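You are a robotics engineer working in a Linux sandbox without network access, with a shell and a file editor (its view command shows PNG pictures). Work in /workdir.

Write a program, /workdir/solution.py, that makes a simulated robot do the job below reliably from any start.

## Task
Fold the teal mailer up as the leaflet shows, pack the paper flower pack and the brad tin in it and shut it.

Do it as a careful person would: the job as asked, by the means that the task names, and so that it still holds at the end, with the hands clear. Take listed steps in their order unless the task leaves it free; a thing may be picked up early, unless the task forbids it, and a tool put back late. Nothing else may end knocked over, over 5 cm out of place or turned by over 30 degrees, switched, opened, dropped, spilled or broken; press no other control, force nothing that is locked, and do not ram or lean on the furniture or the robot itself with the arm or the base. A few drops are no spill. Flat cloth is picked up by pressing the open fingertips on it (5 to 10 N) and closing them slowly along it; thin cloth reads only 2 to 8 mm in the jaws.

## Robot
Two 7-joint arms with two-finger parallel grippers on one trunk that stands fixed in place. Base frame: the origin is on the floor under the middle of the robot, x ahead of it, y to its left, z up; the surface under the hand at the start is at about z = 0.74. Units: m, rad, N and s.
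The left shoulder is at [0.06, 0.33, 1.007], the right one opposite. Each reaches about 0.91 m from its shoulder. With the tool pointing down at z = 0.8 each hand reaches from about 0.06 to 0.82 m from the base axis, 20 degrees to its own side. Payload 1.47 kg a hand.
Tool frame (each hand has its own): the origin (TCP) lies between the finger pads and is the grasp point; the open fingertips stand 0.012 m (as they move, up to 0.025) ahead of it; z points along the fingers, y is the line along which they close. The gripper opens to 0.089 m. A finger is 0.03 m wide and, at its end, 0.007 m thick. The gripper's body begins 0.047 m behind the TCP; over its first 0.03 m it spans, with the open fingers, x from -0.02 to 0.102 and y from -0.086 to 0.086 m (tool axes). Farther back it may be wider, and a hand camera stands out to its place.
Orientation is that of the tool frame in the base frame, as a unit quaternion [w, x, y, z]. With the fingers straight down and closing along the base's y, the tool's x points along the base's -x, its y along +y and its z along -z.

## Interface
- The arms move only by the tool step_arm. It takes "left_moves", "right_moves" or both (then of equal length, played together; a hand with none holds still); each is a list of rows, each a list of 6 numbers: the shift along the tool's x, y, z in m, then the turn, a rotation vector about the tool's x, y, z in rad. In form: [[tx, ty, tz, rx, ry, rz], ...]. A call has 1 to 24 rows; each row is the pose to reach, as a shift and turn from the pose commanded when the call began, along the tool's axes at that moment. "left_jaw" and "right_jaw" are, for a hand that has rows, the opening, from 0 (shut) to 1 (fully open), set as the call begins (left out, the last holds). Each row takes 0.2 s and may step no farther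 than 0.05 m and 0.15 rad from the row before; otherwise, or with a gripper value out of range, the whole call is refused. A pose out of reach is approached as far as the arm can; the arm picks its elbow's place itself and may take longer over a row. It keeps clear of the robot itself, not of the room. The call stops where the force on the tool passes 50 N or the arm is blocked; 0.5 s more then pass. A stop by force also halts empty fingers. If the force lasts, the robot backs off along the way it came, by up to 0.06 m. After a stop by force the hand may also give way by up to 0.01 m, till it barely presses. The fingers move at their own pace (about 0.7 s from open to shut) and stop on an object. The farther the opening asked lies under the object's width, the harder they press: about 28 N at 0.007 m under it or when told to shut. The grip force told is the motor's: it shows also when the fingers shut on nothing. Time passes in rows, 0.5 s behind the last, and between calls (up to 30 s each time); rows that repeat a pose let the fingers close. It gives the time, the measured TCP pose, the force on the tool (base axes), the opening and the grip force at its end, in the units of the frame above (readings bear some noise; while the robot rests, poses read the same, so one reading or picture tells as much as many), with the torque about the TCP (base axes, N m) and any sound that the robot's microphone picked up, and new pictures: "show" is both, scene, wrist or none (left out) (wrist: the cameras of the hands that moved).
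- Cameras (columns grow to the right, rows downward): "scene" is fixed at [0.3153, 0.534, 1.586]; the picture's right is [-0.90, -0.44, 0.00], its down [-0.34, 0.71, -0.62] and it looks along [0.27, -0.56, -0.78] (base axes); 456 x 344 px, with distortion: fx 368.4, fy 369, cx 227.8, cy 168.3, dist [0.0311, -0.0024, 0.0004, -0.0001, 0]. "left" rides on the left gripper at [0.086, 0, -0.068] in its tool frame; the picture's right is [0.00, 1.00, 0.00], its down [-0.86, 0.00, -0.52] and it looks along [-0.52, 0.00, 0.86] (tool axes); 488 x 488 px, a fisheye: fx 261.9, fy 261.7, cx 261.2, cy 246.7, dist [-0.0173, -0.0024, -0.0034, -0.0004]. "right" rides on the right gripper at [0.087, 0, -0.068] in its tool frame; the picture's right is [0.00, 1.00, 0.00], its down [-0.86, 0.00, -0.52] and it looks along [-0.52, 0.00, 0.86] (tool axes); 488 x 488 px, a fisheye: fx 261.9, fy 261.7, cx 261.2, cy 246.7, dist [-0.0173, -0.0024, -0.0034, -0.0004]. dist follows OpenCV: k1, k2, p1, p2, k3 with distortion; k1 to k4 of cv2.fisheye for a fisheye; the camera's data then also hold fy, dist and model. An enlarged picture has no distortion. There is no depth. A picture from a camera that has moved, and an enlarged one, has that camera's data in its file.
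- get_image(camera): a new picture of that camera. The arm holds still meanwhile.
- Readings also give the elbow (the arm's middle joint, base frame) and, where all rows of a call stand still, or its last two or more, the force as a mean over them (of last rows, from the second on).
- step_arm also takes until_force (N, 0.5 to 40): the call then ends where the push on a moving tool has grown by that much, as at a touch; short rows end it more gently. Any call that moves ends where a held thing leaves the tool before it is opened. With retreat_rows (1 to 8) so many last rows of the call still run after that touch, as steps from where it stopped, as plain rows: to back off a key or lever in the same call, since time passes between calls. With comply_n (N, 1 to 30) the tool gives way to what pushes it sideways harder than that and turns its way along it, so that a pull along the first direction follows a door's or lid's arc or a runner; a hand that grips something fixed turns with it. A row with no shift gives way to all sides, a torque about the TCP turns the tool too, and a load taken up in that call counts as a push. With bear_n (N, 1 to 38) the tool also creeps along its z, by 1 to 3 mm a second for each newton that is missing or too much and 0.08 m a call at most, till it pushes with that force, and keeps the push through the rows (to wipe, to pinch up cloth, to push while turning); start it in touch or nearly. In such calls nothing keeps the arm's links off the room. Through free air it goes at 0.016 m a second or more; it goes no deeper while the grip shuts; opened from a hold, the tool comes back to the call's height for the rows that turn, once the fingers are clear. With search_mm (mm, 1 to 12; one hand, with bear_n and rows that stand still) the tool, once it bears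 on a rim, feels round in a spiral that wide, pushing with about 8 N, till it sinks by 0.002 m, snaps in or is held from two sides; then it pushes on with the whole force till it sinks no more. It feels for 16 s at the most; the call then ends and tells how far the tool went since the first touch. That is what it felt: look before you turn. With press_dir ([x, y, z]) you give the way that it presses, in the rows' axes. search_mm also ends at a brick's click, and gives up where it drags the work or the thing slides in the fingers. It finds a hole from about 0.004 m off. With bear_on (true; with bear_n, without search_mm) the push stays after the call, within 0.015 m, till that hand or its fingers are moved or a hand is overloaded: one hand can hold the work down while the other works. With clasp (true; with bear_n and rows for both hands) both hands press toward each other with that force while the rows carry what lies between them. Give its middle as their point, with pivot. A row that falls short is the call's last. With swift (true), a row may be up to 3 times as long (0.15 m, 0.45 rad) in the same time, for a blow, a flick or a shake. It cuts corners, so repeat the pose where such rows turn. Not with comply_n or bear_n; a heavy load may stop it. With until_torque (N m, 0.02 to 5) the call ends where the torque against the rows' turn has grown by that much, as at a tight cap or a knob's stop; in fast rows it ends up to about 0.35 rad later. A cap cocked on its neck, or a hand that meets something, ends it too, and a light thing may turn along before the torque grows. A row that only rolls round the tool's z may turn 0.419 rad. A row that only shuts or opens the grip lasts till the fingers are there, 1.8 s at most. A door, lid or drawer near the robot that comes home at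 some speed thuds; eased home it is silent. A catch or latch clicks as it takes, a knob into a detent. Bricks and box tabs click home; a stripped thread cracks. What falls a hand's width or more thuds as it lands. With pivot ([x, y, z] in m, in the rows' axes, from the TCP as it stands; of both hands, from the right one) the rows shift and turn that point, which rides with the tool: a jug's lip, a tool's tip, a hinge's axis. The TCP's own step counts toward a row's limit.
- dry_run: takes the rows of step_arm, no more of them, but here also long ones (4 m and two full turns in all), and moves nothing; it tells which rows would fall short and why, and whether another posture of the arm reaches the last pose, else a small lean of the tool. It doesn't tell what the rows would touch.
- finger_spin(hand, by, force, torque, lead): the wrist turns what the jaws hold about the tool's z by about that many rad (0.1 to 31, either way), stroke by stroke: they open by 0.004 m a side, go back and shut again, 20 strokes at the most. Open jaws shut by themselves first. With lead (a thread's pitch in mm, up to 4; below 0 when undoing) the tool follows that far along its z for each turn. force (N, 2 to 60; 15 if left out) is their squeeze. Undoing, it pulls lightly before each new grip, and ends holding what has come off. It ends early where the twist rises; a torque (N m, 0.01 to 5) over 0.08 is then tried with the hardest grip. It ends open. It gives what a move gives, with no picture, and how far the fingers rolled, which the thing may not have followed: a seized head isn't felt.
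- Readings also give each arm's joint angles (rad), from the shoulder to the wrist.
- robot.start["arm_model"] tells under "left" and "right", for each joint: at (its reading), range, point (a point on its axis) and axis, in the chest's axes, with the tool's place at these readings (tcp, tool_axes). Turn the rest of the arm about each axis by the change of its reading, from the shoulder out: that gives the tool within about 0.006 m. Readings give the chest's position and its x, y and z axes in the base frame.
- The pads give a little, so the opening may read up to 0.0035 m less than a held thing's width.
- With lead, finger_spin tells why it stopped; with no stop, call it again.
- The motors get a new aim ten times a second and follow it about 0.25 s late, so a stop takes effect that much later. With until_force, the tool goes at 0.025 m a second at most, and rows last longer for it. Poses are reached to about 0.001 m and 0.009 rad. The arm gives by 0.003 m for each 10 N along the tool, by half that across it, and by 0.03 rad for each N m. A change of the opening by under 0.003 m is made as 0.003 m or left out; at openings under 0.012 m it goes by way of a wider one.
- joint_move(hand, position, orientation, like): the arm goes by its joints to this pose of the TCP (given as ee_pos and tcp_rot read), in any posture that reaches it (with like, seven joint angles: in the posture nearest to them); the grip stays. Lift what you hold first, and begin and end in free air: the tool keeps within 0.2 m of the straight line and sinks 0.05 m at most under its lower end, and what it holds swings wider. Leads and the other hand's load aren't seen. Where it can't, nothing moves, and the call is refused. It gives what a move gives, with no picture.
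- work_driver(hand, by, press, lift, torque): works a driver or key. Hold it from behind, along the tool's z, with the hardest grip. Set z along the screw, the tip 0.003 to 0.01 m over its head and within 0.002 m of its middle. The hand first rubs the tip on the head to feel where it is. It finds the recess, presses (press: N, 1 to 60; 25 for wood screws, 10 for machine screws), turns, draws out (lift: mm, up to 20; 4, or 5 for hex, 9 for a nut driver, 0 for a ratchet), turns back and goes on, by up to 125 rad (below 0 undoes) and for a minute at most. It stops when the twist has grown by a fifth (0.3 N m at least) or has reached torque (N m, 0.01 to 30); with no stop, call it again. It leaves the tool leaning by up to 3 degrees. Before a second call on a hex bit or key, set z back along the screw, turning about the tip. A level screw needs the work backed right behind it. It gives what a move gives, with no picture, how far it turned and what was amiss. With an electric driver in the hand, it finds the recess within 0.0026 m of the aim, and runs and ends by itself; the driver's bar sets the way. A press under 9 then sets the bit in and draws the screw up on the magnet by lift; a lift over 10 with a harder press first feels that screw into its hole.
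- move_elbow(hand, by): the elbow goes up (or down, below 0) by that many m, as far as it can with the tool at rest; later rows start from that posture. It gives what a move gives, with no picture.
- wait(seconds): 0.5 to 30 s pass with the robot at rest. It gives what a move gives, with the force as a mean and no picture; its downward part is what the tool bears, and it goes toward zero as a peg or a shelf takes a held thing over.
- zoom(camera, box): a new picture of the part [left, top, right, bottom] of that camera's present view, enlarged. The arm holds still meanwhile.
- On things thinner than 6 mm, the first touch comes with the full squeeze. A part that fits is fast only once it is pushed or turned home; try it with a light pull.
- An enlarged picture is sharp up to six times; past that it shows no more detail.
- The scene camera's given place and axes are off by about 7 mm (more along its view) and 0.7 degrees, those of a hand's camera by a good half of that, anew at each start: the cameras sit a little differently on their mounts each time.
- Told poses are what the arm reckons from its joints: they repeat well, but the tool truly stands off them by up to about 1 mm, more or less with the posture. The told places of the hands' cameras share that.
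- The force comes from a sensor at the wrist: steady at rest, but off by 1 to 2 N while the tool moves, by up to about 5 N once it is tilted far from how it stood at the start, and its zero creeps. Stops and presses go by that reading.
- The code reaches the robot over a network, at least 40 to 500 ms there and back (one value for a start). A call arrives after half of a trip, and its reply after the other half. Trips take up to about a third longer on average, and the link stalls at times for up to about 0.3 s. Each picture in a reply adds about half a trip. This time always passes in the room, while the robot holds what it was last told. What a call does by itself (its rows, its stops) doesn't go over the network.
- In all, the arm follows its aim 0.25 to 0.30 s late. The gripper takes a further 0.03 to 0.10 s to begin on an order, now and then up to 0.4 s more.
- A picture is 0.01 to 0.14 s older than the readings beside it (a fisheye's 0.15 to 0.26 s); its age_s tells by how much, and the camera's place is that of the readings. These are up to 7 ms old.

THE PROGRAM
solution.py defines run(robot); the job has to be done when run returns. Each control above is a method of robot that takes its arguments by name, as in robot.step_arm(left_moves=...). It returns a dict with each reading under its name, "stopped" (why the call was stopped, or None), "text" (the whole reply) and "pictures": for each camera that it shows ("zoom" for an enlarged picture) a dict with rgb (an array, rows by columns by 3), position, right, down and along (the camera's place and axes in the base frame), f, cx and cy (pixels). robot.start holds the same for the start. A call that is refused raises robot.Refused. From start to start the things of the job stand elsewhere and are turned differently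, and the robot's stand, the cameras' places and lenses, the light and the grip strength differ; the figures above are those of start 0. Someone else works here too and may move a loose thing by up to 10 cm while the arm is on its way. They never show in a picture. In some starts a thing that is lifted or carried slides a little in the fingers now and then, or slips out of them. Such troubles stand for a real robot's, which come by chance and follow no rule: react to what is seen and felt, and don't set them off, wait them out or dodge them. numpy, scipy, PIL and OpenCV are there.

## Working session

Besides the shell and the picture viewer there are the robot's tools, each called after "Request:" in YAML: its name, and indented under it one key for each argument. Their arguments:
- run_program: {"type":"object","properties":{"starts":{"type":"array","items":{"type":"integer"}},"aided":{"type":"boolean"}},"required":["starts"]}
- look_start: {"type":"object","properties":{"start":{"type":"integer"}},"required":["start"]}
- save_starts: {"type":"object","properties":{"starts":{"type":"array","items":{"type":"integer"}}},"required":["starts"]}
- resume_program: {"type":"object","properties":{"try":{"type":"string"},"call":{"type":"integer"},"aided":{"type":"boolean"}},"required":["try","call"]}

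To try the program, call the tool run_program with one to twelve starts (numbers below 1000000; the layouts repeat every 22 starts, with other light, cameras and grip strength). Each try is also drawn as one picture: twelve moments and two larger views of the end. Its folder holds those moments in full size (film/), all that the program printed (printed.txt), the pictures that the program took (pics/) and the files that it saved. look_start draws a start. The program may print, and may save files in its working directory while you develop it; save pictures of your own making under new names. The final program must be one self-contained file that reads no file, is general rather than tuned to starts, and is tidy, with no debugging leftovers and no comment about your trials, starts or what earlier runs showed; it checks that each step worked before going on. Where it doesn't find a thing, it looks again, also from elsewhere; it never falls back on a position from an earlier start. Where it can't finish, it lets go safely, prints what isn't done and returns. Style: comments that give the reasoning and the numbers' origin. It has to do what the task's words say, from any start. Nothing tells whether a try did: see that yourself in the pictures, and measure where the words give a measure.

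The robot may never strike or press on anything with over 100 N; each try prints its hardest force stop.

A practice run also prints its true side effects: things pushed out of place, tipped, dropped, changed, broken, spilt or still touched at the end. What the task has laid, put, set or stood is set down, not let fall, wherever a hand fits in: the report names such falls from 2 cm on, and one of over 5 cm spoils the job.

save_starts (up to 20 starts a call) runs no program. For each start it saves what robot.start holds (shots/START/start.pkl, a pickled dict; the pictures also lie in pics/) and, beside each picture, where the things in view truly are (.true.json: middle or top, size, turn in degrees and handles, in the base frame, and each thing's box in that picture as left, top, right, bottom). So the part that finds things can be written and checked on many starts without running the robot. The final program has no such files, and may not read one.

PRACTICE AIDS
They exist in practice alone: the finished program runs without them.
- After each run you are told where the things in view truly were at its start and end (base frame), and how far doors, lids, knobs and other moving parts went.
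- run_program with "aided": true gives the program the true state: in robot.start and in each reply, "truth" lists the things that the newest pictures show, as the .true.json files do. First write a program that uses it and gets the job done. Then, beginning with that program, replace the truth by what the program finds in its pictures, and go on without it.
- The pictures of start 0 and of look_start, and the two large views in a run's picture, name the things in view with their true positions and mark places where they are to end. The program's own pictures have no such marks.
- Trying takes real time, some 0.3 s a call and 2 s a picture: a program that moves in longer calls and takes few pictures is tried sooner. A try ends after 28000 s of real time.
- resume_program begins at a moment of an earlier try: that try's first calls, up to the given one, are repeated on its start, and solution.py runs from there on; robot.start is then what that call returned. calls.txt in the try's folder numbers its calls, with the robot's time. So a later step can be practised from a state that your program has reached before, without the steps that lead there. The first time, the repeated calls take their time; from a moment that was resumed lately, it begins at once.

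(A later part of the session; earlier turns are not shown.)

View /workdir/w/end_080s.png

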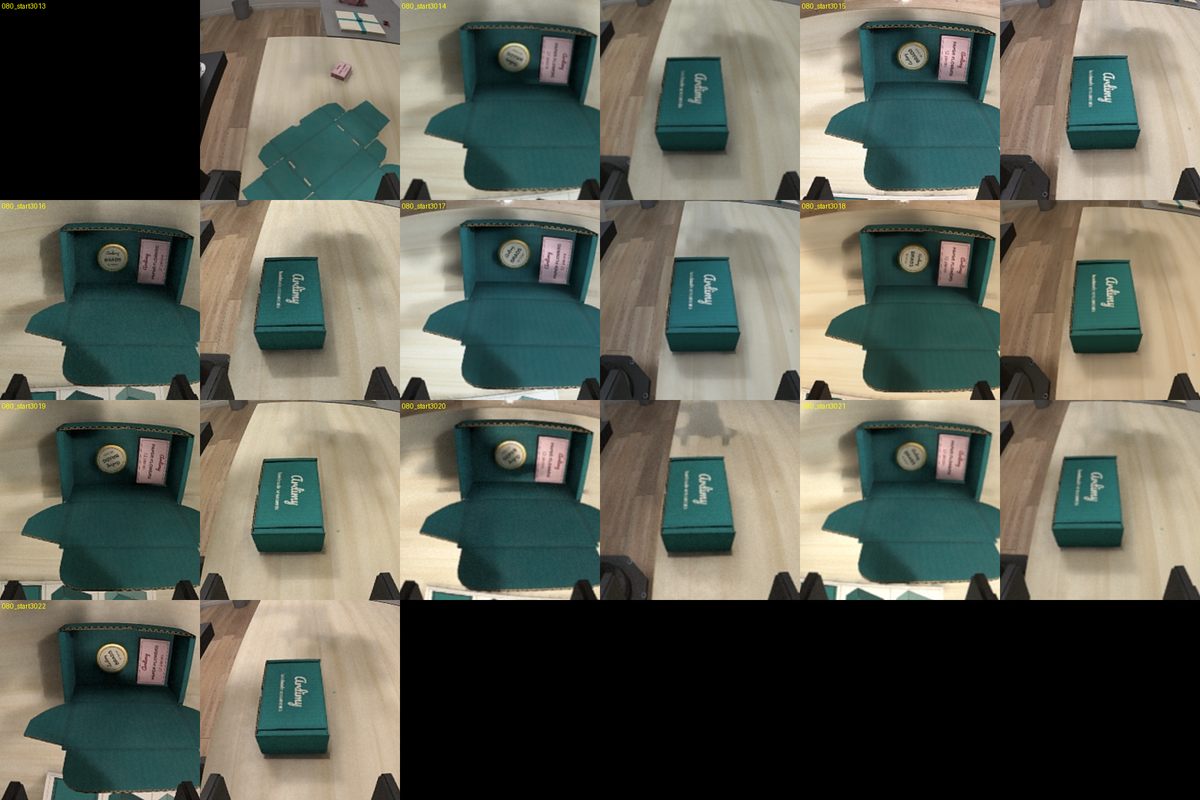

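Request:
run_program:
  starts: [4001,4002,4003,4004,4005,4006,4007,4008,4009,4010,4011]
  aided: false

```text
start 4001: the program ran to its end; ended at 973 s after 515 calls; force stops 0; side effects: none; picture: runs/087_start4001/film.png
truly, at the start (base frame, m): teal mailer middle [0.613, 0.073, 0.741], turned -68.0 degrees; paper flower pack middle [0.646, 0.316, 0.749], turned -109.0 degrees; teal mailer inside top [0.617, 0.074, 0.743], turned -68.0 degrees; brad tin middle [0.66, -0.322, 0.749], turned -154.0 degrees; teal mailer right front ear middle [0.577, -0.059, 0.741], turned to -0.0 degrees (shut 90.0, open 0.0); teal mailer front wall middle [0.536, 0.042, 0.741], turned to 0.0 degrees (shut 90.0, open 0.0); teal mailer right wall top middle [0.67, -0.069, 0.741], turned to 0.0 degrees (shut 90.0, open 0.0); teal mailer right inner wall middle [0.682, -0.1, 0.741], turned to 0.0 degrees (shut 90.0, open 0.0); teal mailer right outer wall middle [0.658, -0.038, 0.741], turned to -0.0 degrees (shut 90.0, open 0.0)
truly, at the end (base frame, m): teal mailer right wall top middle [0.509, -0.086, 0.803], turned to 87.1 degrees (shut 90.0, open 0.0); teal mailer left wall top middle [0.507, 0.085, 0.803], turned to 87.5 degrees (shut 90.0, open 0.0); teal mailer right outer wall middle [0.509, -0.089, 0.772], turned to 89.5 degrees (shut 90.0, open 0.0); teal mailer left outer wall middle [0.507, 0.088, 0.772], turned to 89.5 degrees (shut 90.0, open 0.0); teal mailer right lid wing middle [0.51, -0.078, 0.779], turned to 88.9 degrees (shut 90.0, open 0.0); teal mailer left lid wing middle [0.508, 0.077, 0.779], turned to 88.9 degrees (shut 90.0, open 0.0); teal mailer right inner wall middle [0.509, -0.082, 0.773], turned to 92.2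 degrees (shut 90.0, open 0.0); teal mailer left inner wall middle [0.507, 0.081, 0.773], turned to 91.8 degrees (shut 90.0, open 0.0); teal mailer lid middle [0.509, 0.0, 0.801], turned to 90.1 degrees (shut 90.0, open 0.0); teal mailer tuck flap middle [0.457, -0.001, 0.773], turned to 89.5 degrees (shut 90.0, open 0.0); teal mailer back wall middle [0.561, 0.0, 0.772], turned to 91.3 degrees (shut 90.0, open 0.0); teal mailer front wall middle [0.454, -0.001, 0.772], turned to 89.1 degrees (shut 90.0, open 0.0)
truly, parts that move: teal mailer right front ear turns from 90 (shut) to 0 (open) degrees: -0 at the start, -0 to 172 on the way, 89.5 at the end; teal mailer front wall turns from 90 (shut) to 0 (open) degrees: 0 at the start, -0.1 to 93.9 on the way, 89.1 at the end; teal mailer right wall top turns from 90 (shut) to 0 (open) degrees: 0 at the start, 0 to 99 on the way, 87.1 at the end; teal mailer right inner wall turns from 90 (shut) to 0 (open) degrees: 0 at the start, 0 to 109.9 on the way, 92.2 at the end; teal mailer right outer wall turns from 90 (shut) to 0 (open) degrees: -0 at the start, -0 to 90.4 on the way, 89.5 at the end; teal mailer left inner wall turns from 90 (shut) to 0 (open) degrees: 0 at the start, 0 to 108.9 on the way, 91.8 at the end; teal mailer left wall top turns from 90 (shut) to 0 (open) degrees: 0 at the start, 0 to 99 on the way, 87.5 at the end; teal mailer left front ear turns from 90 (shut) to 0 (open) degrees: -0 at the start, -0 to 172 on the way, 89.5 at the end
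brad tin packed: stopped in row 10 (right hand): the held thing left the tool; the commanded pose is now the measured one

start 4002: the program ran to its end; ended at 980 s after 525 calls; force stops 0; side effects: none; picture: runs/087_start4002/film.png
truly, at the start (base frame, m): teal mailer middle [0.488, -0.071, 0.741], turned -91.0 degrees; paper flower pack middle [0.5, 0.263, 0.749], turned 114.0 degrees; teal mailer inside top [0.492, -0.071, 0.743], turned -91.0 degrees; brad tin middle [0.573, -0.391, 0.749], turned -13.0 degrees; teal mailer left inner wall middle [0.492, 0.115, 0.741], turned to 0.0 degrees (shut 90.0, open 0.0); teal mailer left wall top middle [0.491, 0.082, 0.741], turned to 0.0 degrees (shut 90.0, open 0.0); teal mailer left outer wall middle [0.49, 0.048, 0.741], turned to -0.0 degrees (shut 90.0, open 0.0); teal mailer left front ear middle [0.407, 0.039, 0.741], turned to -0.0 degrees (shut 90.0, open 0.0); teal mailer left back ear middle [0.573, 0.036, 0.741], turned to 0.0 degrees (shut 90.0, open 0.0); teal mailer front wall middle [0.404, -0.069, 0.741], turned to 0.0 degrees (shut 90.0, open 0.0); teal mailer right front ear middle [0.403, -0.178, 0.741], turned to -0.0 degrees (shut 90.0, open 0.0); teal mailer right inner wall middle [0.484, -0.257, 0.741], turned to 0.0 degrees (shut 90.0, open 0.0); teal mailer left lid wing middle [0.657, 0.025, 0.741], turned to 0.0 degrees (shut 90.0, open 0.0); teal mailer right wall top middle [0.484, -0.224, 0.741], turned to 0.0 degrees (shut 90.0, open 0.0); teal mailer back wall middle [0.572, -0.073, 0.741], turned to -0.0 degrees (shut 90.0, open 0.0); teal mailer right outer wall middle [0.485, -0.19, 0.741], turned to -0.0 degrees (shut 90.0, open 0.0)
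truly, at the end (base frame, m): teal mailer left wall top middle [0.492, 0.088, 0.803], turned to 88.5 degrees (shut 90.0, open 0.0); teal mailer right wall top middle [0.496, -0.083, 0.803], turned to 87.8 degrees (shut 90.0, open 0.0); teal mailer left outer wall middle [0.492, 0.091, 0.772], turned to 89.5 degrees (shut 90.0, open 0.0); teal mailer left lid wing middle [0.493, 0.08, 0.779], turned to 88.9 degrees (shut 90.0, open 0.0); teal mailer right outer wall middle [0.497, -0.086, 0.772], turned to 89.5 degrees (shut 90.0, open 0.0); teal mailer right lid wing middle [0.497, -0.075, 0.779], turned to 88.9 degrees (shut 90.0, open 0.0); teal mailer left inner wall middle [0.492, 0.084, 0.773], turned to 90.9 degrees (shut 90.0, open 0.0); teal mailer right inner wall middle [0.496, -0.079, 0.773], turned to 91.6 degrees (shut 90.0, open 0.0); teal mailer lid middle [0.494, 0.002, 0.801], turned to 90.0 degrees (shut 90.0, open 0.0); teal mailer back wall middle [0.547, 0.004, 0.772], turned to 91.2 degrees (shut 90.0, open 0.0); teal mailer front wall middle [0.44, 0.001, 0.772], turned to 89.1 degrees (shut 90.0, open 0.0); mailer leaflet middle [0.883, -0.026, 0.873], turned -91.0 degrees
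truly, parts that move: teal mailer left inner wall turns from 90 (shut) to 0 (open) degrees: 0 at the start, 0 to 108.2 on the way, 90.9 at the end; teal mailer left wall top turns from 90 (shut) to 0 (open) degrees: 0 at the start, 0 to 99.1 on the way, 88.5 at the end; teal mailer left outer wall turns from 90 (shut) to 0 (open) degrees: -0 at the start, -1.3 to 90.4 on the way, 89.5 at the end; teal mailer left front ear turns from 90 (shut) to 0 (open) degrees: -0 at the start, -0.1 to 172 on the way, 89.5 at the end; teal mailer left back ear turns from 90 (shut) to 0 (open) degrees: 0 at the start, -0.7 to 172 on the way, 89.5 at the end; teal mailer front wall turns from 90 (shut) to 0 (open) degrees: 0 at the start, -0.1 to 90.6 on the way, 89.1 at the end; teal mailer right front ear turns from 90 (shut) to 0 (open) degrees: -0 at the start, -0 to 172 on the way, 89.5 at the end; teal mailer right inner wall turns from 90 (shut) to 0 (open) degrees: 0 at the start, 0 to 109.8 on the way, 91.6 at the end

start 4003: the program ran to its end; ended at 932 s after 525 calls; force stops 0; side effects: none; picture: runs/087_start4003/film.png
truly, at the start (base frame, m): teal mailer middle [0.531, -0.203, 0.741], turned -129.0 degrees; paper flower pack middle [0.49, 0.183, 0.749], turned 43.0 degrees; teal mailer inside top [0.534, -0.206, 0.743], turned -129.0 degrees; brad tin middle [0.563, -0.444, 0.749], turned 137.0 degrees; teal mailer right inner wall middle [0.414, -0.348, 0.741], turned to 0.0 degrees (shut 90.0, open 0.0); teal mailer right wall top middle [0.435, -0.322, 0.741], turned to 0.0 degrees (shut 90.0, open 0.0); teal mailer right outer wall middle [0.456, -0.296, 0.741], turned to -0.0 degrees (shut 90.0, open 0.0); teal mailer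 right front ear middle [0.398, -0.236, 0.741], turned to -0.0 degrees (shut 90.0, open 0.0); teal mailer right back ear middle [0.527, -0.339, 0.741], turned to 0.0 degrees (shut 90.0, open 0.0); teal mailer right lid wing middle [0.598, -0.385, 0.741], turned to 0.0 degrees (shut 90.0, open 0.0); teal mailer front wall middle [0.466, -0.151, 0.741], turned to 0.0 degrees (shut 90.0, open 0.0); teal mailer back wall middle [0.596, -0.256, 0.741], turned to -0.0 degrees (shut 90.0, open 0.0); teal mailer left front ear middle [0.534, -0.067, 0.741], turned to -0.0 degrees (shut 90.0, open 0.0); teal mailer lid middle [0.66, -0.308, 0.741], turned to -0.0 degrees (shut 90.0, open 0.0); teal mailer left outer wall middle [0.605, -0.111, 0.741], turned to -0.0 degrees (shut 90.0, open 0.0); teal mailer left wall top middle [0.627, -0.084, 0.741], turned to 0.0 degrees (shut 90.0, open 0.0)
truly, at the end (base frame, m): teal mailer left wall top middle [0.494, 0.086, 0.803], turned to 90.0 degrees (shut 90.0, open 0.0); teal mailer right wall top middle [0.498, -0.084, 0.803], turned to 87.8 degrees (shut 90.0, open 0.0); teal mailer left outer wall middle [0.494, 0.09, 0.772], turned to 89.5 degrees (shut 90.0, open 0.0); teal mailer right outer wall middle [0.498, -0.087, 0.772], turned to 89.5 degrees (shut 90.0, open 0.0); teal mailer left lid wing middle [0.495, 0.079, 0.779], turned to 88.9 degrees (shut 90.0, open 0.0); teal mailer right lid wing middle [0.498, -0.076, 0.779], turned to 88.9 degrees (shut 90.0, open 0.0); teal mailer left inner wall middle [0.494, 0.083, 0.773], turned to 89.3 degrees (shut 90.0, open 0.0); teal mailer right inner wall middle [0.498, -0.08, 0.773], turned to 91.5 degrees (shut 90.0, open 0.0); teal mailer lid middle [0.496, 0.001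, 0.802], turned to 89.8 degrees (shut 90.0, open 0.0); teal mailer back wall middle [0.549, 0.002, 0.772], turned to 91.3 degrees (shut 90.0, open 0.0); teal mailer front wall middle [0.442, 0.0, 0.772], turned to 89.1 degrees (shut 90.0, open 0.0)
truly, parts that move: teal mailer right inner wall turns from 90 (shut) to 0 (open) degrees: 0 at the start, 0 to 110.2 on the way, 91.5 at the end; teal mailer right wall top turns from 90 (shut) to 0 (open) degrees: 0 at the start, 0 to 99.1 on the way, 87.8 at the end; teal mailer right outer wall turns from 90 (shut) to 0 (open) degrees: -0 at the start, -0 to 90.4 on the way, 89.5 at the end; teal mailer right front ear turns from 90 (shut) to 0 (open) degrees: -0 at the start, -0 to 172 on the way, 89.5 at the end; teal mailer right back ear turns from 90 (shut) to 0 (open) degrees: 0 at the start, 0 to 172 on the way, 89.5 at the end; teal mailer right lid wing turns from 90 (shut) to 0 (open) degrees: 0 at the start, 0 to 92 on the way, 88.9 at the end; teal mailer front wall turns from 90 (shut) to 0 (open) degrees: 0 at the start, -0.1 to 90.5 on the way, 89.1 at the end; teal mailer back wall turns from 90 (shut) to 0 (open) degrees: -0 at the start, -0 to 136.8 on the way, 91.3 at the end

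start 4004: the program ran to its end; ended at 1021 s after 525 calls; force stops 0; side effects: none; picture: runs/087_start4004/film.png
truly, at the start (base frame, m): teal mailer middle [0.506, -0.006, 0.741], turned -128.0 degrees; paper flower pack middle [0.597, 0.325, 0.749], turned 5.0 degrees; teal mailer inside top [0.509, -0.009, 0.743], turned -128.0 degrees; brad tin middle [0.549, -0.319, 0.749], turned -174.0 degrees; teal mailer right wall top middle [0.412, -0.127, 0.741], turned to 0.0 degrees (shut 90.0, open 0.0); teal mailer right inner wall middle [0.391, -0.153, 0.741], turned to 0.0 degrees (shut 90.0, open 0.0); teal mailer right outer wall middle [0.433, -0.1, 0.741], turned to -0.0 degrees (shut 90.0, open 0.0); teal mailer right back ear middle [0.504, -0.143, 0.741], turned to 0.0 degrees (shut 90.0, open 0.0); teal mailer right front ear middle [0.374, -0.041, 0.741], turned to -0.0 degrees (shut 90.0, open 0.0); teal mailer right lid wing middle [0.576, -0.187, 0.741], turned to 0.0 degrees (shut 90.0, open 0.0); teal mailer back wall middle [0.572, -0.058, 0.741], turned to -0.0 degrees (shut 90.0, open 0.0); teal mailer front wall middle [0.44, 0.045, 0.741], turned to 0.0 degrees (shut 90.0, open 0.0); teal mailer lid middle [0.637, -0.108, 0.741], turned to -0.0 degrees (shut 90.0, open 0.0); teal mailer tuck flap middle [0.699, -0.157, 0.741], turned to -0.0 degrees (shut 90.0, open 0.0); teal mailer left back ear middle [0.637, 0.029, 0.741], turned to 0.0 degrees (shut 90.0, open 0.0); teal mailer left outer wall middle [0.579, 0.088, 0.741], turned to -0.0 degrees (shut 90.0, open 0.0)
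truly, at the end (base frame, m): teal mailer right wall top middle [0.492, -0.085, 0.803], turned to 90.3 degrees (shut 90.0, open 0.0); teal mailer left wall top middle [0.492, 0.085, 0.803], turned to 88.4 degrees (shut 90.0, open 0.0); teal mailer right outer wall middle [0.492, -0.089, 0.772], turned to 89.5 degrees (shut 90.0, open 0.0); teal mailer left outer wall middle [0.492, 0.088, 0.772], turned to 89.5 degrees (shut 90.0, open 0.0); teal mailer right lid wing middle [0.492, -0.078, 0.78], turned to 88.9 degrees (shut 90.0, open 0.0); teal mailer left lid wing middle [0.492, 0.077, 0.78], turned to 88.9 degrees (shut 90.0, open 0.0); teal mailer left inner wall middle [0.492, 0.081, 0.773], turned to 90.9 degrees (shut 90.0, open 0.0); teal mailer right inner wall middle [0.492, -0.082, 0.773], turned to 89.1 degrees (shut 90.0, open 0.0); teal mailer lid middle [0.492, 0.0, 0.802], turned to 89.2 degrees (shut 90.0, open 0.0); teal mailer back wall middle [0.545, 0.0, 0.772], turned to 91.3 degrees (shut 90.0, open 0.0); teal mailer front wall middle [0.438, 0.0, 0.772], turned to 89.1 degrees (shut 90.0, open 0.0)
truly, parts that move: teal mailer right wall top turns from 90 (shut) to 0 (open) degrees: 0 at the start, 0 to 99 on the way, 90.3 at the end; teal mailer right inner wall turns from 90 (shut) to 0 (open) degrees: 0 at the start, 0 to 99 on the way, 89.1 at the end; teal mailer right outer wall turns from 90 (shut) to 0 (open) degrees: -0 at the start, -0 to 90.4 on the way, 89.5 at the end; teal mailer right back ear turns from 90 (shut) to 0 (open) degrees: 0 at the start, 0 to 172 on the way, 89.5 at the end; teal mailer right front ear turns from 90 (shut) to 0 (open) degrees: -0 at the start, -0 to 172 on the way, 89.5 at the end; teal mailer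 right lid wing turns from 90 (shut) to 0 (open) degrees: 0 at the start, 0 to 92.9 on the way, 88.9 at the end; teal mailer back wall turns from 90 (shut) to 0 (open) degrees: -0 at the start, -0.1 to 136.7 on the way, 91.3 at the end; teal mailer front wall turns from 90 (shut) to 0 (open) degrees: 0 at the start, -0.2 to 91.1 on the way, 89.1 at the end

start 4005: the program ran to its end; ended at 927 s after 510 calls; force stops 0; side effects: none; picture: runs/087_start4005/film.png
truly, at the start (base frame, m): teal mailer middle [0.594, -0.072, 0.741], turned -82.0 degrees; paper flower pack middle [0.668, 0.239, 0.749], turned -163.0 degrees; teal mailer inside top [0.598, -0.072, 0.743], turned -82.0 degrees; brad tin middle [0.671, -0.35, 0.749], turned 155.0 degrees; teal mailer left inner wall middle [0.567, 0.112, 0.741], turned to 0.0 degrees (shut 90.0, open 0.0); teal mailer left front ear middle [0.497, 0.023, 0.741], turned to -0.0 degrees (shut 90.0, open 0.0); teal mailer left wall top middle [0.572, 0.079, 0.741], turned to 0.0 degrees (shut 90.0, open 0.0); teal mailer right front ear middle [0.528, -0.192, 0.741], turned to -0.0 degrees (shut 90.0, open 0.0); teal mailer left outer wall middle [0.577, 0.045, 0.741], turned to -0.0 degrees (shut 90.0, open 0.0); teal mailer right inner wall middle [0.621, -0.257, 0.741], turned to 0.0 degrees (shut 90.0, open 0.0); teal mailer right wall top middle [0.616, -0.224, 0.741], turned to 0.0 degrees (shut 90.0, open 0.0); teal mailer right outer wall middle [0.612, -0.19, 0.741], turned to -0.0 degrees (shut 90.0, open 0.0); teal mailer left back ear middle [0.66, 0.047, 0.741], turned to 0.0 degrees (shut 90.0, open 0.0); teal mailer front wall middle [0.511, -0.085, 0.741], turned to 0.0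 degrees (shut 90.0, open 0.0); teal mailer right back ear middle [0.692, -0.168, 0.741], turned to 0.0 degrees (shut 90.0, open 0.0); teal mailer left lid wing middle [0.745, 0.05, 0.741], turned to 0.0 degrees (shut 90.0, open 0.0)
truly, at the end (base frame, m): teal mailer right wall top middle [0.509, -0.088, 0.803], turned to 87.6 degrees (shut 90.0, open 0.0); teal mailer left wall top middle [0.507, 0.082, 0.803], turned to 89.5 degrees (shut 90.0, open 0.0); teal mailer right outer wall middle [0.509, -0.092, 0.772], turned to 89.5 degrees (shut 90.0, open 0.0); teal mailer right lid wing middle [0.509, -0.081, 0.779], turned to 88.9 degrees (shut 90.0, open 0.0); teal mailer left outer wall middle [0.507, 0.085, 0.772], turned to 89.5 degrees (shut 90.0, open 0.0); teal mailer right inner wall middle [0.509, -0.085, 0.773], turned to 91.7 degrees (shut 90.0, open 0.0); teal mailer left lid wing middle [0.507, 0.074, 0.779], turned to 88.9 degrees (shut 90.0, open 0.0); teal mailer left inner wall middle [0.507, 0.078, 0.773], turned to 89.8 degrees (shut 90.0, open 0.0); teal mailer lid middle [0.508, -0.003, 0.802], turned to 89.5 degrees (shut 90.0, open 0.0); teal mailer back wall middle [0.561, -0.003, 0.772], turned to 91.3 degrees (shut 90.0, open 0.0); teal mailer front wall middle [0.454, -0.004, 0.772], turned to 89.1 degrees (shut 90.0, open 0.0)
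truly, parts that move: teal mailer left inner wall turns from 90 (shut) to 0 (open) degrees: 0 at the start, 0 to 109.2 on the way, 89.8 at the end; teal mailer left front ear turns from 90 (shut) to 0 (open) degrees: -0 at the start, -0.1 to 172 on the way, 89.5 at the end; teal mailer left wall top turns from 90 (shut) to 0 (open) degrees: 0 at the start, 0 to 98.5 on the way, 89.5 at the end; teal mailer right front ear turns from 90 (shut) to 0 (open) degrees: -0 at the start, -0 to 172 on the way, 89.5 at the end; teal mailer left outer wall turns from 90 (shut) to 0 (open) degrees: -0 at the start, -1.2 to 90.4 on the way, 89.5 at the end; teal mailer right inner wall turns from 90 (shut) to 0 (open) degrees: 0 at the start, 0 to 109.3 on the way, 91.7 at the end; teal mailer right wall top turns from 90 (shut) to 0 (open) degrees: 0 at the start, 0 to 99.2 on the way, 87.6 at the end; teal mailer right outer wall turns from 90 (shut) to 0 (open) degrees: -0 at the start, -0 to 90.4 on the way, 89.5 at the end

start 4006: the program ran to its end; ended at 982 s after 507 calls; force stops 0; side effects: none; picture: runs/087_start4006/film.png
truly, at the start (base frame, m): teal mailer middle [0.536, -0.095, 0.741], turned -91.0 degrees; paper flower pack middle [0.587, 0.312, 0.749], turned -121.0 degrees; teal mailer inside top [0.54, -0.095, 0.743], turned -91.0 degrees; brad tin middle [0.602, -0.366, 0.749], turned 33.0 degrees; teal mailer left front ear middle [0.456, 0.015, 0.741], turned to -0.0 degrees (shut 90.0, open 0.0); teal mailer left inner wall middle [0.54, 0.091, 0.741], turned to 0.0 degrees (shut 90.0, open 0.0); teal mailer left wall top middle [0.539, 0.057, 0.741], turned to 0.0 degrees (shut 90.0, open 0.0); teal mailer left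 outer wall middle [0.538, 0.024, 0.741], turned to -0.0 degrees (shut 90.0, open 0.0); teal mailer front wall middle [0.452, -0.093, 0.741], turned to 0.0 degrees (shut 90.0, open 0.0); teal mailer left back ear middle [0.621, 0.011, 0.741], turned to 0.0 degrees (shut 90.0, open 0.0); teal mailer right front ear middle [0.451, -0.202, 0.741], turned to -0.0 degrees (shut 90.0, open 0.0); teal mailer back wall middle [0.62, -0.097, 0.741], turned to -0.0 degrees (shut 90.0, open 0.0); teal mailer right wall top middle [0.532, -0.248, 0.741], turned to 0.0 degrees (shut 90.0, open 0.0); teal mailer right inner wall middle [0.531, -0.281, 0.741], turned to 0.0 degrees (shut 90.0, open 0.0); teal mailer right outer wall middle [0.533, -0.214, 0.741], turned to -0.0 degrees (shut 90.0, open 0.0); teal mailer left lid wing middle [0.705, 0.0, 0.741], turned to 0.0 degrees (shut 90.0, open 0.0)
truly, at the end (base frame, m): teal mailer left wall top middle [0.495, 0.086, 0.803], turned to 90.2 degrees (shut 90.0, open 0.0); teal mailer right wall top middle [0.498, -0.084, 0.803], turned to 88.4 degrees (shut 90.0, open 0.0); teal mailer left outer wall middle [0.495, 0.09, 0.772], turned to 89.5 degrees (shut 90.0, open 0.0); teal mailer right outer wall middle [0.498, -0.087, 0.772], turned to 89.5 degrees (shut 90.0, open 0.0); teal mailer left lid wing middle [0.495, 0.079, 0.779], turned to 88.9 degrees (shut 90.0, open 0.0); teal mailer right lid wing middle [0.498, -0.076, 0.779], turned to 88.9 degrees (shut 90.0, open 0.0); teal mailer left inner wall middle [0.495, 0.083, 0.773], turned to 89.1 degrees (shut 90.0, open 0.0); teal mailer right inner wall middle [0.498, -0.08, 0.773], turned to 91.0 degrees (shut 90.0, open 0.0); teal mailer lid middle [0.496, 0.001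, 0.801], turned to 90.1 degrees (shut 90.0, open 0.0); teal mailer back wall middle [0.549, 0.002, 0.772], turned to 91.3 degrees (shut 90.0, open 0.0); teal mailer front wall middle [0.442, 0.0, 0.772], turned to 89.1 degrees (shut 90.0, open 0.0)
truly, parts that move: teal mailer left front ear turns from 90 (shut) to 0 (open) degrees: -0 at the start, -0 to 172 on the way, 89.5 at the end; teal mailer left inner wall turns from 90 (shut) to 0 (open) degrees: 0 at the start, 0 to 110 on the way, 89.1 at the end; teal mailer left wall top turns from 90 (shut) to 0 (open) degrees: 0 at the start, 0 to 99.3 on the way, 90.2 at the end; teal mailer left outer wall turns from 90 (shut) to 0 (open) degrees: -0 at the start, -1.2 to 90.4 on the way, 89.5 at the end; teal mailer front wall turns from 90 (shut) to 0 (open) degrees: 0 at the start, -0.1 to 90.8 on the way, 89.1 at the end; teal mailer left back ear turns from 90 (shut) to 0 (open) degrees: 0 at the start, -0.2 to 172 on the way, 89.5 at the end; teal mailer right front ear turns from 90 (shut) to 0 (open) degrees: -0 at the start, -0 to 172 on the way, 89.5 at the end; teal mailer back wall turns from 90 (shut) to 0 (open) degrees: -0 at the start, -0 to 136.6 on the way, 91.3 at the end

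start 4007: the program ran to its end; ended at 958 s after 525 calls; force stops 1, the hardest at 50 N; side effects: none; picture: runs/087_start4007/film.png
truly, at the start (base frame, m): teal mailer middle [0.556, -0.163, 0.741], turned -101.0 degrees; paper flower pack middle [0.634, 0.274, 0.749], turned -11.0 degrees; teal mailer inside top [0.56, -0.164, 0.743], turned -101.0 degrees; brad tin middle [0.655, -0.373, 0.749], turned 40.0 degrees; teal mailer left front ear middle [0.495, -0.041, 0.741], turned to -0.0 degrees (shut 90.0, open 0.0); teal mailer left inner wall middle [0.591, 0.019, 0.741], turned to 0.0 degrees (shut 90.0, open 0.0); teal mailer left wall top middle [0.585, -0.013, 0.741], turned to 0.0 degrees (shut 90.0, open 0.0); teal mailer left outer wall middle [0.578, -0.046, 0.741], turned to -0.0 degrees (shut 90.0, open 0.0); teal mailer front wall middle [0.474, -0.148, 0.741], turned to 0.0 degrees (shut 90.0, open 0.0); teal mailer left back ear middle [0.657, -0.072, 0.741], turned to 0.0 degrees (shut 90.0, open 0.0)
truly, at the end (base frame, m): teal mailer right wall top middle [0.511, -0.087, 0.803], turned to 90.1 degrees (shut 90.0, open 0.0); teal mailer left wall top middle [0.509, 0.084, 0.803], turned to 88.6 degrees (shut 90.0, open 0.0); teal mailer right outer wall middle [0.511, -0.09, 0.772], turned to 89.5 degrees (shut 90.0, open 0.0); teal mailer left outer wall middle [0.509, 0.087, 0.772], turned to 89.5 degrees (shut 90.0, open 0.0); teal mailer right lid wing middle [0.511, -0.079, 0.779], turned to 88.9 degrees (shut 90.0, open 0.0); teal mailer left lid wing middle [0.509, 0.076, 0.779], turned to 88.9 degrees (shut 90.0, open 0.0); teal mailer right inner wall middle [0.511, -0.083, 0.773], turned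 to 89.2 degrees (shut 90.0, open 0.0); teal mailer left inner wall middle [0.509, 0.08, 0.773], turned to 90.7 degrees (shut 90.0, open 0.0); teal mailer lid middle [0.51, -0.001, 0.802], turned to 89.7 degrees (shut 90.0, open 0.0); teal mailer front wall middle [0.456, -0.002, 0.772], turned to 89.1 degrees (shut 90.0, open 0.0); teal mailer back wall middle [0.563, -0.001, 0.772], turned to 91.3 degrees (shut 90.0, open 0.0)
truly, parts that move: teal mailer left front ear turns from 90 (shut) to 0 (open) degrees: -0 at the start, -0.1 to 172 on the way, 89.5 at the end; teal mailer left inner wall turns from 90 (shut) to 0 (open) degrees: 0 at the start, 0 to 109.7 on the way, 90.7 at the end; teal mailer left wall top turns from 90 (shut) to 0 (open) degrees: 0 at the start, 0 to 99.1 on the way, 88.6 at the end; teal mailer left outer wall turns from 90 (shut) to 0 (open) degrees: -0 at the start, -1.4 to 90.4 on the way, 89.5 at the end; teal mailer front wall turns from 90 (shut) to 0 (open) degrees: 0 at the start, -0.1 to 93.6 on the way, 89.1 at the end; teal mailer left back ear turns from 90 (shut) to 0 (open) degrees: 0 at the start, -0.4 to 172 on the way, 89.5 at the end; teal mailer right front ear turns from 90 (shut) to 0 (open) degrees: -0 at the start, -0 to 172 on the way, 89.5 at the end; teal mailer right wall top turns from 90 (shut) to 0 (open) degrees: 0 at the start, 0 to 98.9 on the way, 90.1 at the end
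front wall up: stopped in row 5 (right hand): the force on the tool passed its limit at 50 N (the readings are from after the stop); the commanded pose is now the measured one

start 4008: the program ran to its end; ended at 936 s after 510 calls; force stops 0; side effects: none; picture: runs/087_start4008/film.png
truly, at the start (base frame, m): teal mailer middle [0.553, -0.062, 0.741], turned -104.0 degrees; paper flower pack middle [0.612, 0.23, 0.749], turned 126.0 degrees; teal mailer inside top [0.557, -0.063, 0.743], turned -104.0 degrees; brad tin middle [0.639, -0.376, 0.749], turned -65.0 degrees; teal mailer left front ear middle [0.499, 0.063, 0.741], turned to -0.0 degrees (shut 90.0, open 0.0); teal mailer left wall top middle [0.59, 0.086, 0.741], turned to 0.0 degrees (shut 90.0, open 0.0); teal mailer left outer wall middle [0.582, 0.054, 0.741], turned to -0.0 degrees (shut 90.0, open 0.0); teal mailer left inner wall middle [0.599, 0.119, 0.741], turned to 0.0 degrees (shut 90.0, open 0.0); teal mailer front wall middle [0.472, -0.041, 0.741], turned to 0.0 degrees (shut 90.0, open 0.0); teal mailer right front ear middle [0.446, -0.147, 0.741], turned to -0.0 degrees (shut 90.0, open 0.0); teal mailer right inner wall middle [0.508, -0.242, 0.741], turned to 0.0 degrees (shut 90.0, open 0.0); teal mailer right wall top middle [0.516, -0.21, 0.741], turned to 0.0 degrees (shut 90.0, open 0.0); teal mailer right outer wall middle [0.524, -0.177, 0.741], turned to -0.0 degrees (shut 90.0, open 0.0); teal mailer left back ear middle [0.66, 0.023, 0.741], turned to 0.0 degrees (shut 90.0, open 0.0); teal mailer back wall middle [0.635, -0.082, 0.741], turned to -0.0 degrees (shut 90.0, open 0.0); teal mailer right back ear middle [0.607, -0.187,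 0.741], turned to 0.0 degrees (shut 90.0, open 0.0)
truly, at the end (base frame, m): teal mailer right wall top middle [0.507, -0.087, 0.803], turned to 89.6 degrees (shut 90.0, open 0.0); teal mailer left wall top middle [0.503, 0.083, 0.802], turned to 91.8 degrees (shut 90.0, open 0.0); teal mailer right outer wall middle [0.507, -0.091, 0.772], turned to 89.5 degrees (shut 90.0, open 0.0); teal mailer right lid wing middle [0.507, -0.08, 0.779], turned to 88.9 degrees (shut 90.0, open 0.0); teal mailer left outer wall middle [0.503, 0.086, 0.772], turned to 89.6 degrees (shut 90.0, open 0.0); teal mailer right inner wall middle [0.507, -0.084, 0.773], turned to 89.7 degrees (shut 90.0, open 0.0); teal mailer left lid wing middle [0.504, 0.075, 0.779], turned to 88.9 degrees (shut 90.0, open 0.0); teal mailer left inner wall middle [0.503, 0.079, 0.772], turned to 87.6 degrees (shut 90.0, open 0.0); teal mailer lid middle [0.505, -0.002, 0.802], turned to 89.7 degrees (shut 90.0, open 0.0); teal mailer back wall middle [0.558, -0.001, 0.772], turned to 91.2 degrees (shut 90.0, open 0.0); teal mailer front wall middle [0.451, -0.003, 0.772], turned to 89.1 degrees (shut 90.0, open 0.0)
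truly, parts that move: teal mailer left front ear turns from 90 (shut) to 0 (open) degrees: -0 at the start, -0 to 172 on the way, 89.5 at the end; teal mailer left wall top turns from 90 (shut) to 0 (open) degrees: 0 at the start, 0 to 99.3 on the way, 91.8 at the end; teal mailer left outer wall turns from 90 (shut) to 0 (open) degrees: -0 at the start, -0.9 to 90.4 on the way, 89.6 at the end; teal mailer left inner wall turns from 90 (shut) to 0 (open) degrees: 0 at the start, 0 to 110 on the way, 87.6 at the end; teal mailer front wall turns from 90 (shut) to 0 (open) degrees: 0 at the start, -0.1 to 94.7 on the way, 89.1 at the end; teal mailer right front ear turns from 90 (shut) to 0 (open) degrees: -0 at the start, -0 to 172 on the way, 89.5 at the end; teal mailer right inner wall turns from 90 (shut) to 0 (open) degrees: 0 at the start, 0 to 109.8 on the way, 89.7 at the end; teal mailer right wall top turns from 90 (shut) to 0 (open) degrees: 0 at the start, 0 to 99 on the way, 89.6 at the end

start 4009: the program ran to its end; ended at 999 s after 524 calls; force stops 0; side effects: none; picture: runs/087_start4009/film.png
truly, at the start (base frame, m): teal mailer middle [0.485, 0.025, 0.741], turned -62.0 degrees; paper flower pack middle [0.522, 0.246, 0.749], turned 61.0 degrees; teal mailer inside top [0.488, 0.027, 0.743], turned -62.0 degrees; brad tin middle [0.56, -0.325, 0.749], turned -125.0 degrees; teal mailer right front ear middle [0.462, -0.109, 0.741], turned to -0.0 degrees (shut 90.0, open 0.0); teal mailer left wall top middle [0.414, 0.16, 0.741], turned to 0.0 degrees (shut 90.0, open 0.0); teal mailer left inner wall middle [0.398, 0.19, 0.741], turned to 0.0 degrees (shut 90.0, open 0.0); teal mailer left outer wall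 middle [0.429, 0.13, 0.741], turned to -0.0 degrees (shut 90.0, open 0.0); teal mailer left back ear middle [0.507, 0.159, 0.741], turned to 0.0 degrees (shut 90.0, open 0.0); teal mailer right wall top middle [0.556, -0.11, 0.741], turned to 0.0 degrees (shut 90.0, open 0.0); teal mailer right inner wall middle [0.572, -0.14, 0.741], turned to 0.0 degrees (shut 90.0, open 0.0); teal mailer right outer wall middle [0.54, -0.08, 0.741], turned to -0.0 degrees (shut 90.0, open 0.0); teal mailer left front ear middle [0.361, 0.082, 0.741], turned to -0.0 degrees (shut 90.0, open 0.0); teal mailer front wall middle [0.411, -0.014, 0.741], turned to 0.0 degrees (shut 90.0, open 0.0); teal mailer left lid wing middle [0.586, 0.191, 0.741], turned to 0.0 degrees (shut 90.0, open 0.0); teal mailer back wall middle [0.559, 0.064, 0.741], turned to -0.0 degrees (shut 90.0, open 0.0)
truly, at the end (base frame, m): teal mailer left wall top middle [0.493, 0.091, 0.803], turned to 89.0 degrees (shut 90.0, open 0.0); teal mailer right wall top middle [0.493, -0.08, 0.803], turned to 89.9 degrees (shut 90.0, open 0.0); teal mailer left outer wall middle [0.493, 0.094, 0.772], turned to 89.5 degrees (shut 90.0, open 0.0); teal mailer left lid wing middle [0.493, 0.083, 0.779], turned to 88.9 degrees (shut 90.0, open 0.0); teal mailer left inner wall middle [0.493, 0.087, 0.773], turned to 90.3 degrees (shut 90.0, open 0.0); teal mailer right outer wall middle [0.493, -0.083, 0.772], turned to 89.5 degrees (shut 90.0, open 0.0); teal mailer right lid wing middle [0.493, -0.072, 0.779], turned to 88.9 degrees (shut 90.0, open 0.0); teal mailer right inner wall middle [0.493, -0.076, 0.773], turned to 89.5 degrees (shut 90.0, open 0.0); teal mailer lid middle [0.493, 0.005, 0.802], turned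 to 89.6 degrees (shut 90.0, open 0.0); teal mailer back wall middle [0.546, 0.005, 0.772], turned to 91.3 degrees (shut 90.0, open 0.0); teal mailer front wall middle [0.439, 0.005, 0.772], turned to 89.1 degrees (shut 90.0, open 0.0); mailer leaflet middle [0.9, -0.1, 0.873], turned -86.0 degrees
truly, parts that move: teal mailer right front ear turns from 90 (shut) to 0 (open) degrees: -0 at the start, -0 to 172 on the way, 89.5 at the end; teal mailer left wall top turns from 90 (shut) to 0 (open) degrees: 0 at the start, 0 to 99.3 on the way, 89 at the end; teal mailer left inner wall turns from 90 (shut) to 0 (open) degrees: 0 at the start, 0 to 109.7 on the way, 90.3 at the end; teal mailer left outer wall turns from 90 (shut) to 0 (open) degrees: -0 at the start, -0.8 to 90.4 on the way, 89.5 at the end; teal mailer left back ear turns from 90 (shut) to 0 (open) degrees: 0 at the start, -0.2 to 172 on the way, 89.5 at the end; teal mailer right wall top turns from 90 (shut) to 0 (open) degrees: 0 at the start, 0 to 98.9 on the way, 89.9 at the end; teal mailer right inner wall turns from 90 (shut) to 0 (open) degrees: 0 at the start, 0 to 100 on the way, 89.5 at the end; teal mailer right outer wall turns from 90 (shut) to 0 (open) degrees: -0 at the start, -0 to 90.4 on the way, 89.5 at the end

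start 4010: the program ran to its end; ended at 1045 s after 507 calls; force stops 0; side effects: none; picture: runs/087_start4010/film.png
truly, at the start (base frame, m): teal mailer middle [0.585, 0.125, 0.741], turned -60.0 degrees; paper flower pack middle [0.625, 0.369, 0.749], turned 77.0 degrees; teal mailer inside top [0.588, 0.127, 0.743], turned -60.0 degrees; brad tin middle [0.651, -0.275, 0.749], turned -106.0 degrees; teal mailer right front ear middle [0.568, -0.01, 0.741], turned to -0.0 degrees (shut 90.0, open 0.0); teal mailer left front ear middle [0.459, 0.177, 0.741], turned to -0.0 degrees (shut 90.0, open 0.0); teal mailer front wall middle [0.512, 0.083, 0.741], turned to 0.0 degrees (shut 90.0, open 0.0); teal mailer right wall top middle [0.662, -0.007, 0.741], turned to 0.0 degrees (shut 90.0, open 0.0); teal mailer left wall top middle [0.508, 0.257, 0.741], turned to 0.0 degrees (shut 90.0, open 0.0); teal mailer right outer wall middle [0.645, 0.022, 0.741], turned to -0.0 degrees (shut 90.0, open 0.0); teal mailer left inner wall middle [0.491, 0.286, 0.741], turned to 0.0 degrees (shut 90.0, open 0.0); teal mailer right inner wall middle [0.678, -0.036, 0.741], turned to 0.0 degrees (shut 90.0, open 0.0); teal mailer left outer wall middle [0.525, 0.228, 0.741], turned to -0.0 degrees (shut 90.0, open 0.0); teal mailer left back ear middle [0.602, 0.26, 0.741], turned to 0.0 degrees (shut 90.0, open 0.0); teal mailer right back ear middle [0.711, 0.073, 0.741], turned to 0.0 degrees (shut 90.0, open 0.0); teal mailer back wall middle [0.658, 0.167, 0.741], turned to -0.0 degrees (shut 90.0, open 0.0)
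truly, at the end (base frame, m): teal mailer right wall top middle [0.506, -0.086, 0.803], turned to 88.0 degrees (shut 90.0, open 0.0); teal mailer left wall top middle [0.505, 0.084, 0.803], turned to 89.2 degrees (shut 90.0, open 0.0); teal mailer right outer wall middle [0.506, -0.089, 0.772], turned to 89.5 degrees (shut 90.0, open 0.0); teal mailer left outer wall middle [0.505, 0.088, 0.772], turned to 89.5 degrees (shut 90.0, open 0.0); teal mailer right lid wing middle [0.506, -0.078, 0.779], turned to 88.9 degrees (shut 90.0, open 0.0); teal mailer left lid wing middle [0.506, 0.077, 0.779], turned to 89.0 degrees (shut 90.0, open 0.0); teal mailer right inner wall middle [0.506, -0.082, 0.773], turned to 91.4 degrees (shut 90.0, open 0.0); teal mailer left inner wall middle [0.505, 0.081, 0.773], turned to 90.1 degrees (shut 90.0, open 0.0); teal mailer lid middle [0.506, -0.001, 0.801], turned to 90.2 degrees (shut 90.0, open 0.0); teal mailer back wall middle [0.558, -0.001, 0.772], turned to 91.2 degrees (shut 90.0, open 0.0); teal mailer front wall middle [0.452, -0.001, 0.772], turned to 89.1 degrees (shut 90.0, open 0.0)
truly, parts that move: teal mailer right front ear turns from 90 (shut) to 0 (open) degrees: -0 at the start, -0 to 172 on the way, 89.5 at the end; teal mailer left front ear turns from 90 (shut) to 0 (open) degrees: -0 at the start, -0 to 172 on the way, 89.5 at the end; teal mailer front wall turns from 90 (shut) to 0 (open) degrees: 0 at the start, -0.1 to 92.8 on the way, 89.1 at the end; teal mailer right wall top turns from 90 (shut) to 0 (open) degrees: 0 at the start, 0 to 98.8 on the way, 88 at the end; teal mailer left wall top turns from 90 (shut) to 0 (open) degrees: 0 at the start, 0 to 98.9 on the way, 89.2 at the end;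 teal mailer right outer wall turns from 90 (shut) to 0 (open) degrees: -0 at the start, -0 to 90.4 on the way, 89.5 at the end; teal mailer left inner wall turns from 90 (shut) to 0 (open) degrees: 0 at the start, 0 to 99 on the way, 90.1 at the end; teal mailer right inner wall turns from 90 (shut) to 0 (open) degrees: 0 at the start, 0 to 110.1 on the way, 91.4 at the end

start 4011: the program ran to its end; ended at 952 s after 523 calls; force stops 0; side effects: none; picture: runs/087_start4011/film.png
truly, at the start (base frame, m): teal mailer middle [0.551, -0.014, 0.741], turned -106.0 degrees; paper flower pack middle [0.539, 0.272, 0.749], turned -165.0 degrees; teal mailer inside top [0.555, -0.015, 0.743], turned -106.0 degrees; brad tin middle [0.574, -0.402, 0.749], turned -27.0 degrees; teal mailer left front ear middle [0.5, 0.113, 0.741], turned to -0.0 degrees (shut 90.0, open 0.0); teal mailer front wall middle [0.47, 0.009, 0.741], turned to 0.0 degrees (shut 90.0, open 0.0); teal mailer left outer wall middle [0.583, 0.101, 0.741], turned to -0.0 degrees (shut 90.0, open 0.0); teal mailer left wall top middle [0.592, 0.134, 0.741], turned to 0.0 degrees (shut 90.0, open 0.0); teal mailer right inner wall middle [0.501, -0.193, 0.741], turned to 0.0 degrees (shut 90.0, open 0.0); teal mailer right wall top middle [0.51, -0.161, 0.741], turned to 0.0 degrees (shut 90.0, open 0.0); teal mailer left inner wall middle [0.601, 0.166, 0.741], turned to 0.0 degrees (shut 90.0, open 0.0); teal mailer right front ear middle [0.442, -0.096, 0.741], turned to -0.0 degrees (shut 90.0, open 0.0); teal mailer right outer wall middle [0.519, -0.128, 0.741], turned to -0.0 degrees (shut 90.0, open 0.0); teal mailer left back ear middle [0.659, 0.069,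 0.741], turned to 0.0 degrees (shut 90.0, open 0.0); teal mailer right back ear middle [0.601, -0.14, 0.741], turned to 0.0 degrees (shut 90.0, open 0.0); teal mailer back wall middle [0.632, -0.036, 0.741], turned to -0.0 degrees (shut 90.0, open 0.0)
truly, at the end (base frame, m): teal mailer right wall top middle [0.495, -0.085, 0.803], turned to 87.4 degrees (shut 90.0, open 0.0); teal mailer left wall top middle [0.491, 0.086, 0.802], turned to 91.1 degrees (shut 90.0, open 0.0); teal mailer left outer wall middle [0.491, 0.089, 0.772], turned to 89.5 degrees (shut 90.0, open 0.0); teal mailer right outer wall middle [0.495, -0.088, 0.772], turned to 89.5 degrees (shut 90.0, open 0.0); teal mailer left lid wing middle [0.492, 0.078, 0.779], turned to 88.9 degrees (shut 90.0, open 0.0); teal mailer right lid wing middle [0.495, -0.077, 0.779], turned to 88.9 degrees (shut 90.0, open 0.0); teal mailer right inner wall middle [0.495, -0.081, 0.773], turned to 91.9 degrees (shut 90.0, open 0.0); teal mailer left inner wall middle [0.491, 0.082, 0.772], turned to 88.3 degrees (shut 90.0, open 0.0); teal mailer lid middle [0.493, 0.0, 0.801], turned to 90.1 degrees (shut 90.0, open 0.0); teal mailer back wall middle [0.546, 0.002, 0.772], turned to 91.3 degrees (shut 90.0, open 0.0); teal mailer front wall middle [0.439, -0.001, 0.772], turned to 89.1 degrees (shut 90.0, open 0.0); mailer leaflet middle [0.933, -0.13, 0.873], turned -94.0 degrees
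truly, parts that move: teal mailer left front ear turns from 90 (shut) to 0 (open) degrees: -0 at the start, -0 to 172 on the way, 89.5 at the end; teal mailer front wall turns from 90 (shut) to 0 (open) degrees: 0 at the start, -0.1 to 90.3 on the way, 89.1 at the end; teal mailer left outer wall turns from 90 (shut) to 0 (open) degrees: -0 at the start, -1.3 to 90.4 on the way, 89.5 at the end; teal mailer left wall top turns from 90 (shut) to 0 (open) degrees: 0 at the start, 0 to 99.2 on the way, 91.1 at the end; teal mailer right inner wall turns from 90 (shut) to 0 (open) degrees: 0 at the start, 0 to 109.4 on the way, 91.9 at the end; teal mailer right wall top turns from 90 (shut) to 0 (open) degrees: 0 at the start, 0 to 98.7 on the way, 87.4 at the end; teal mailer left inner wall turns from 90 (shut) to 0 (open) degrees: 0 at the start, 0 to 108.3 on the way, 88.3 at the end; teal mailer right front ear turns from 90 (shut) to 0 (open) degrees: -0 at the start, -0 to 172 on the way, 89.5 at the end
```

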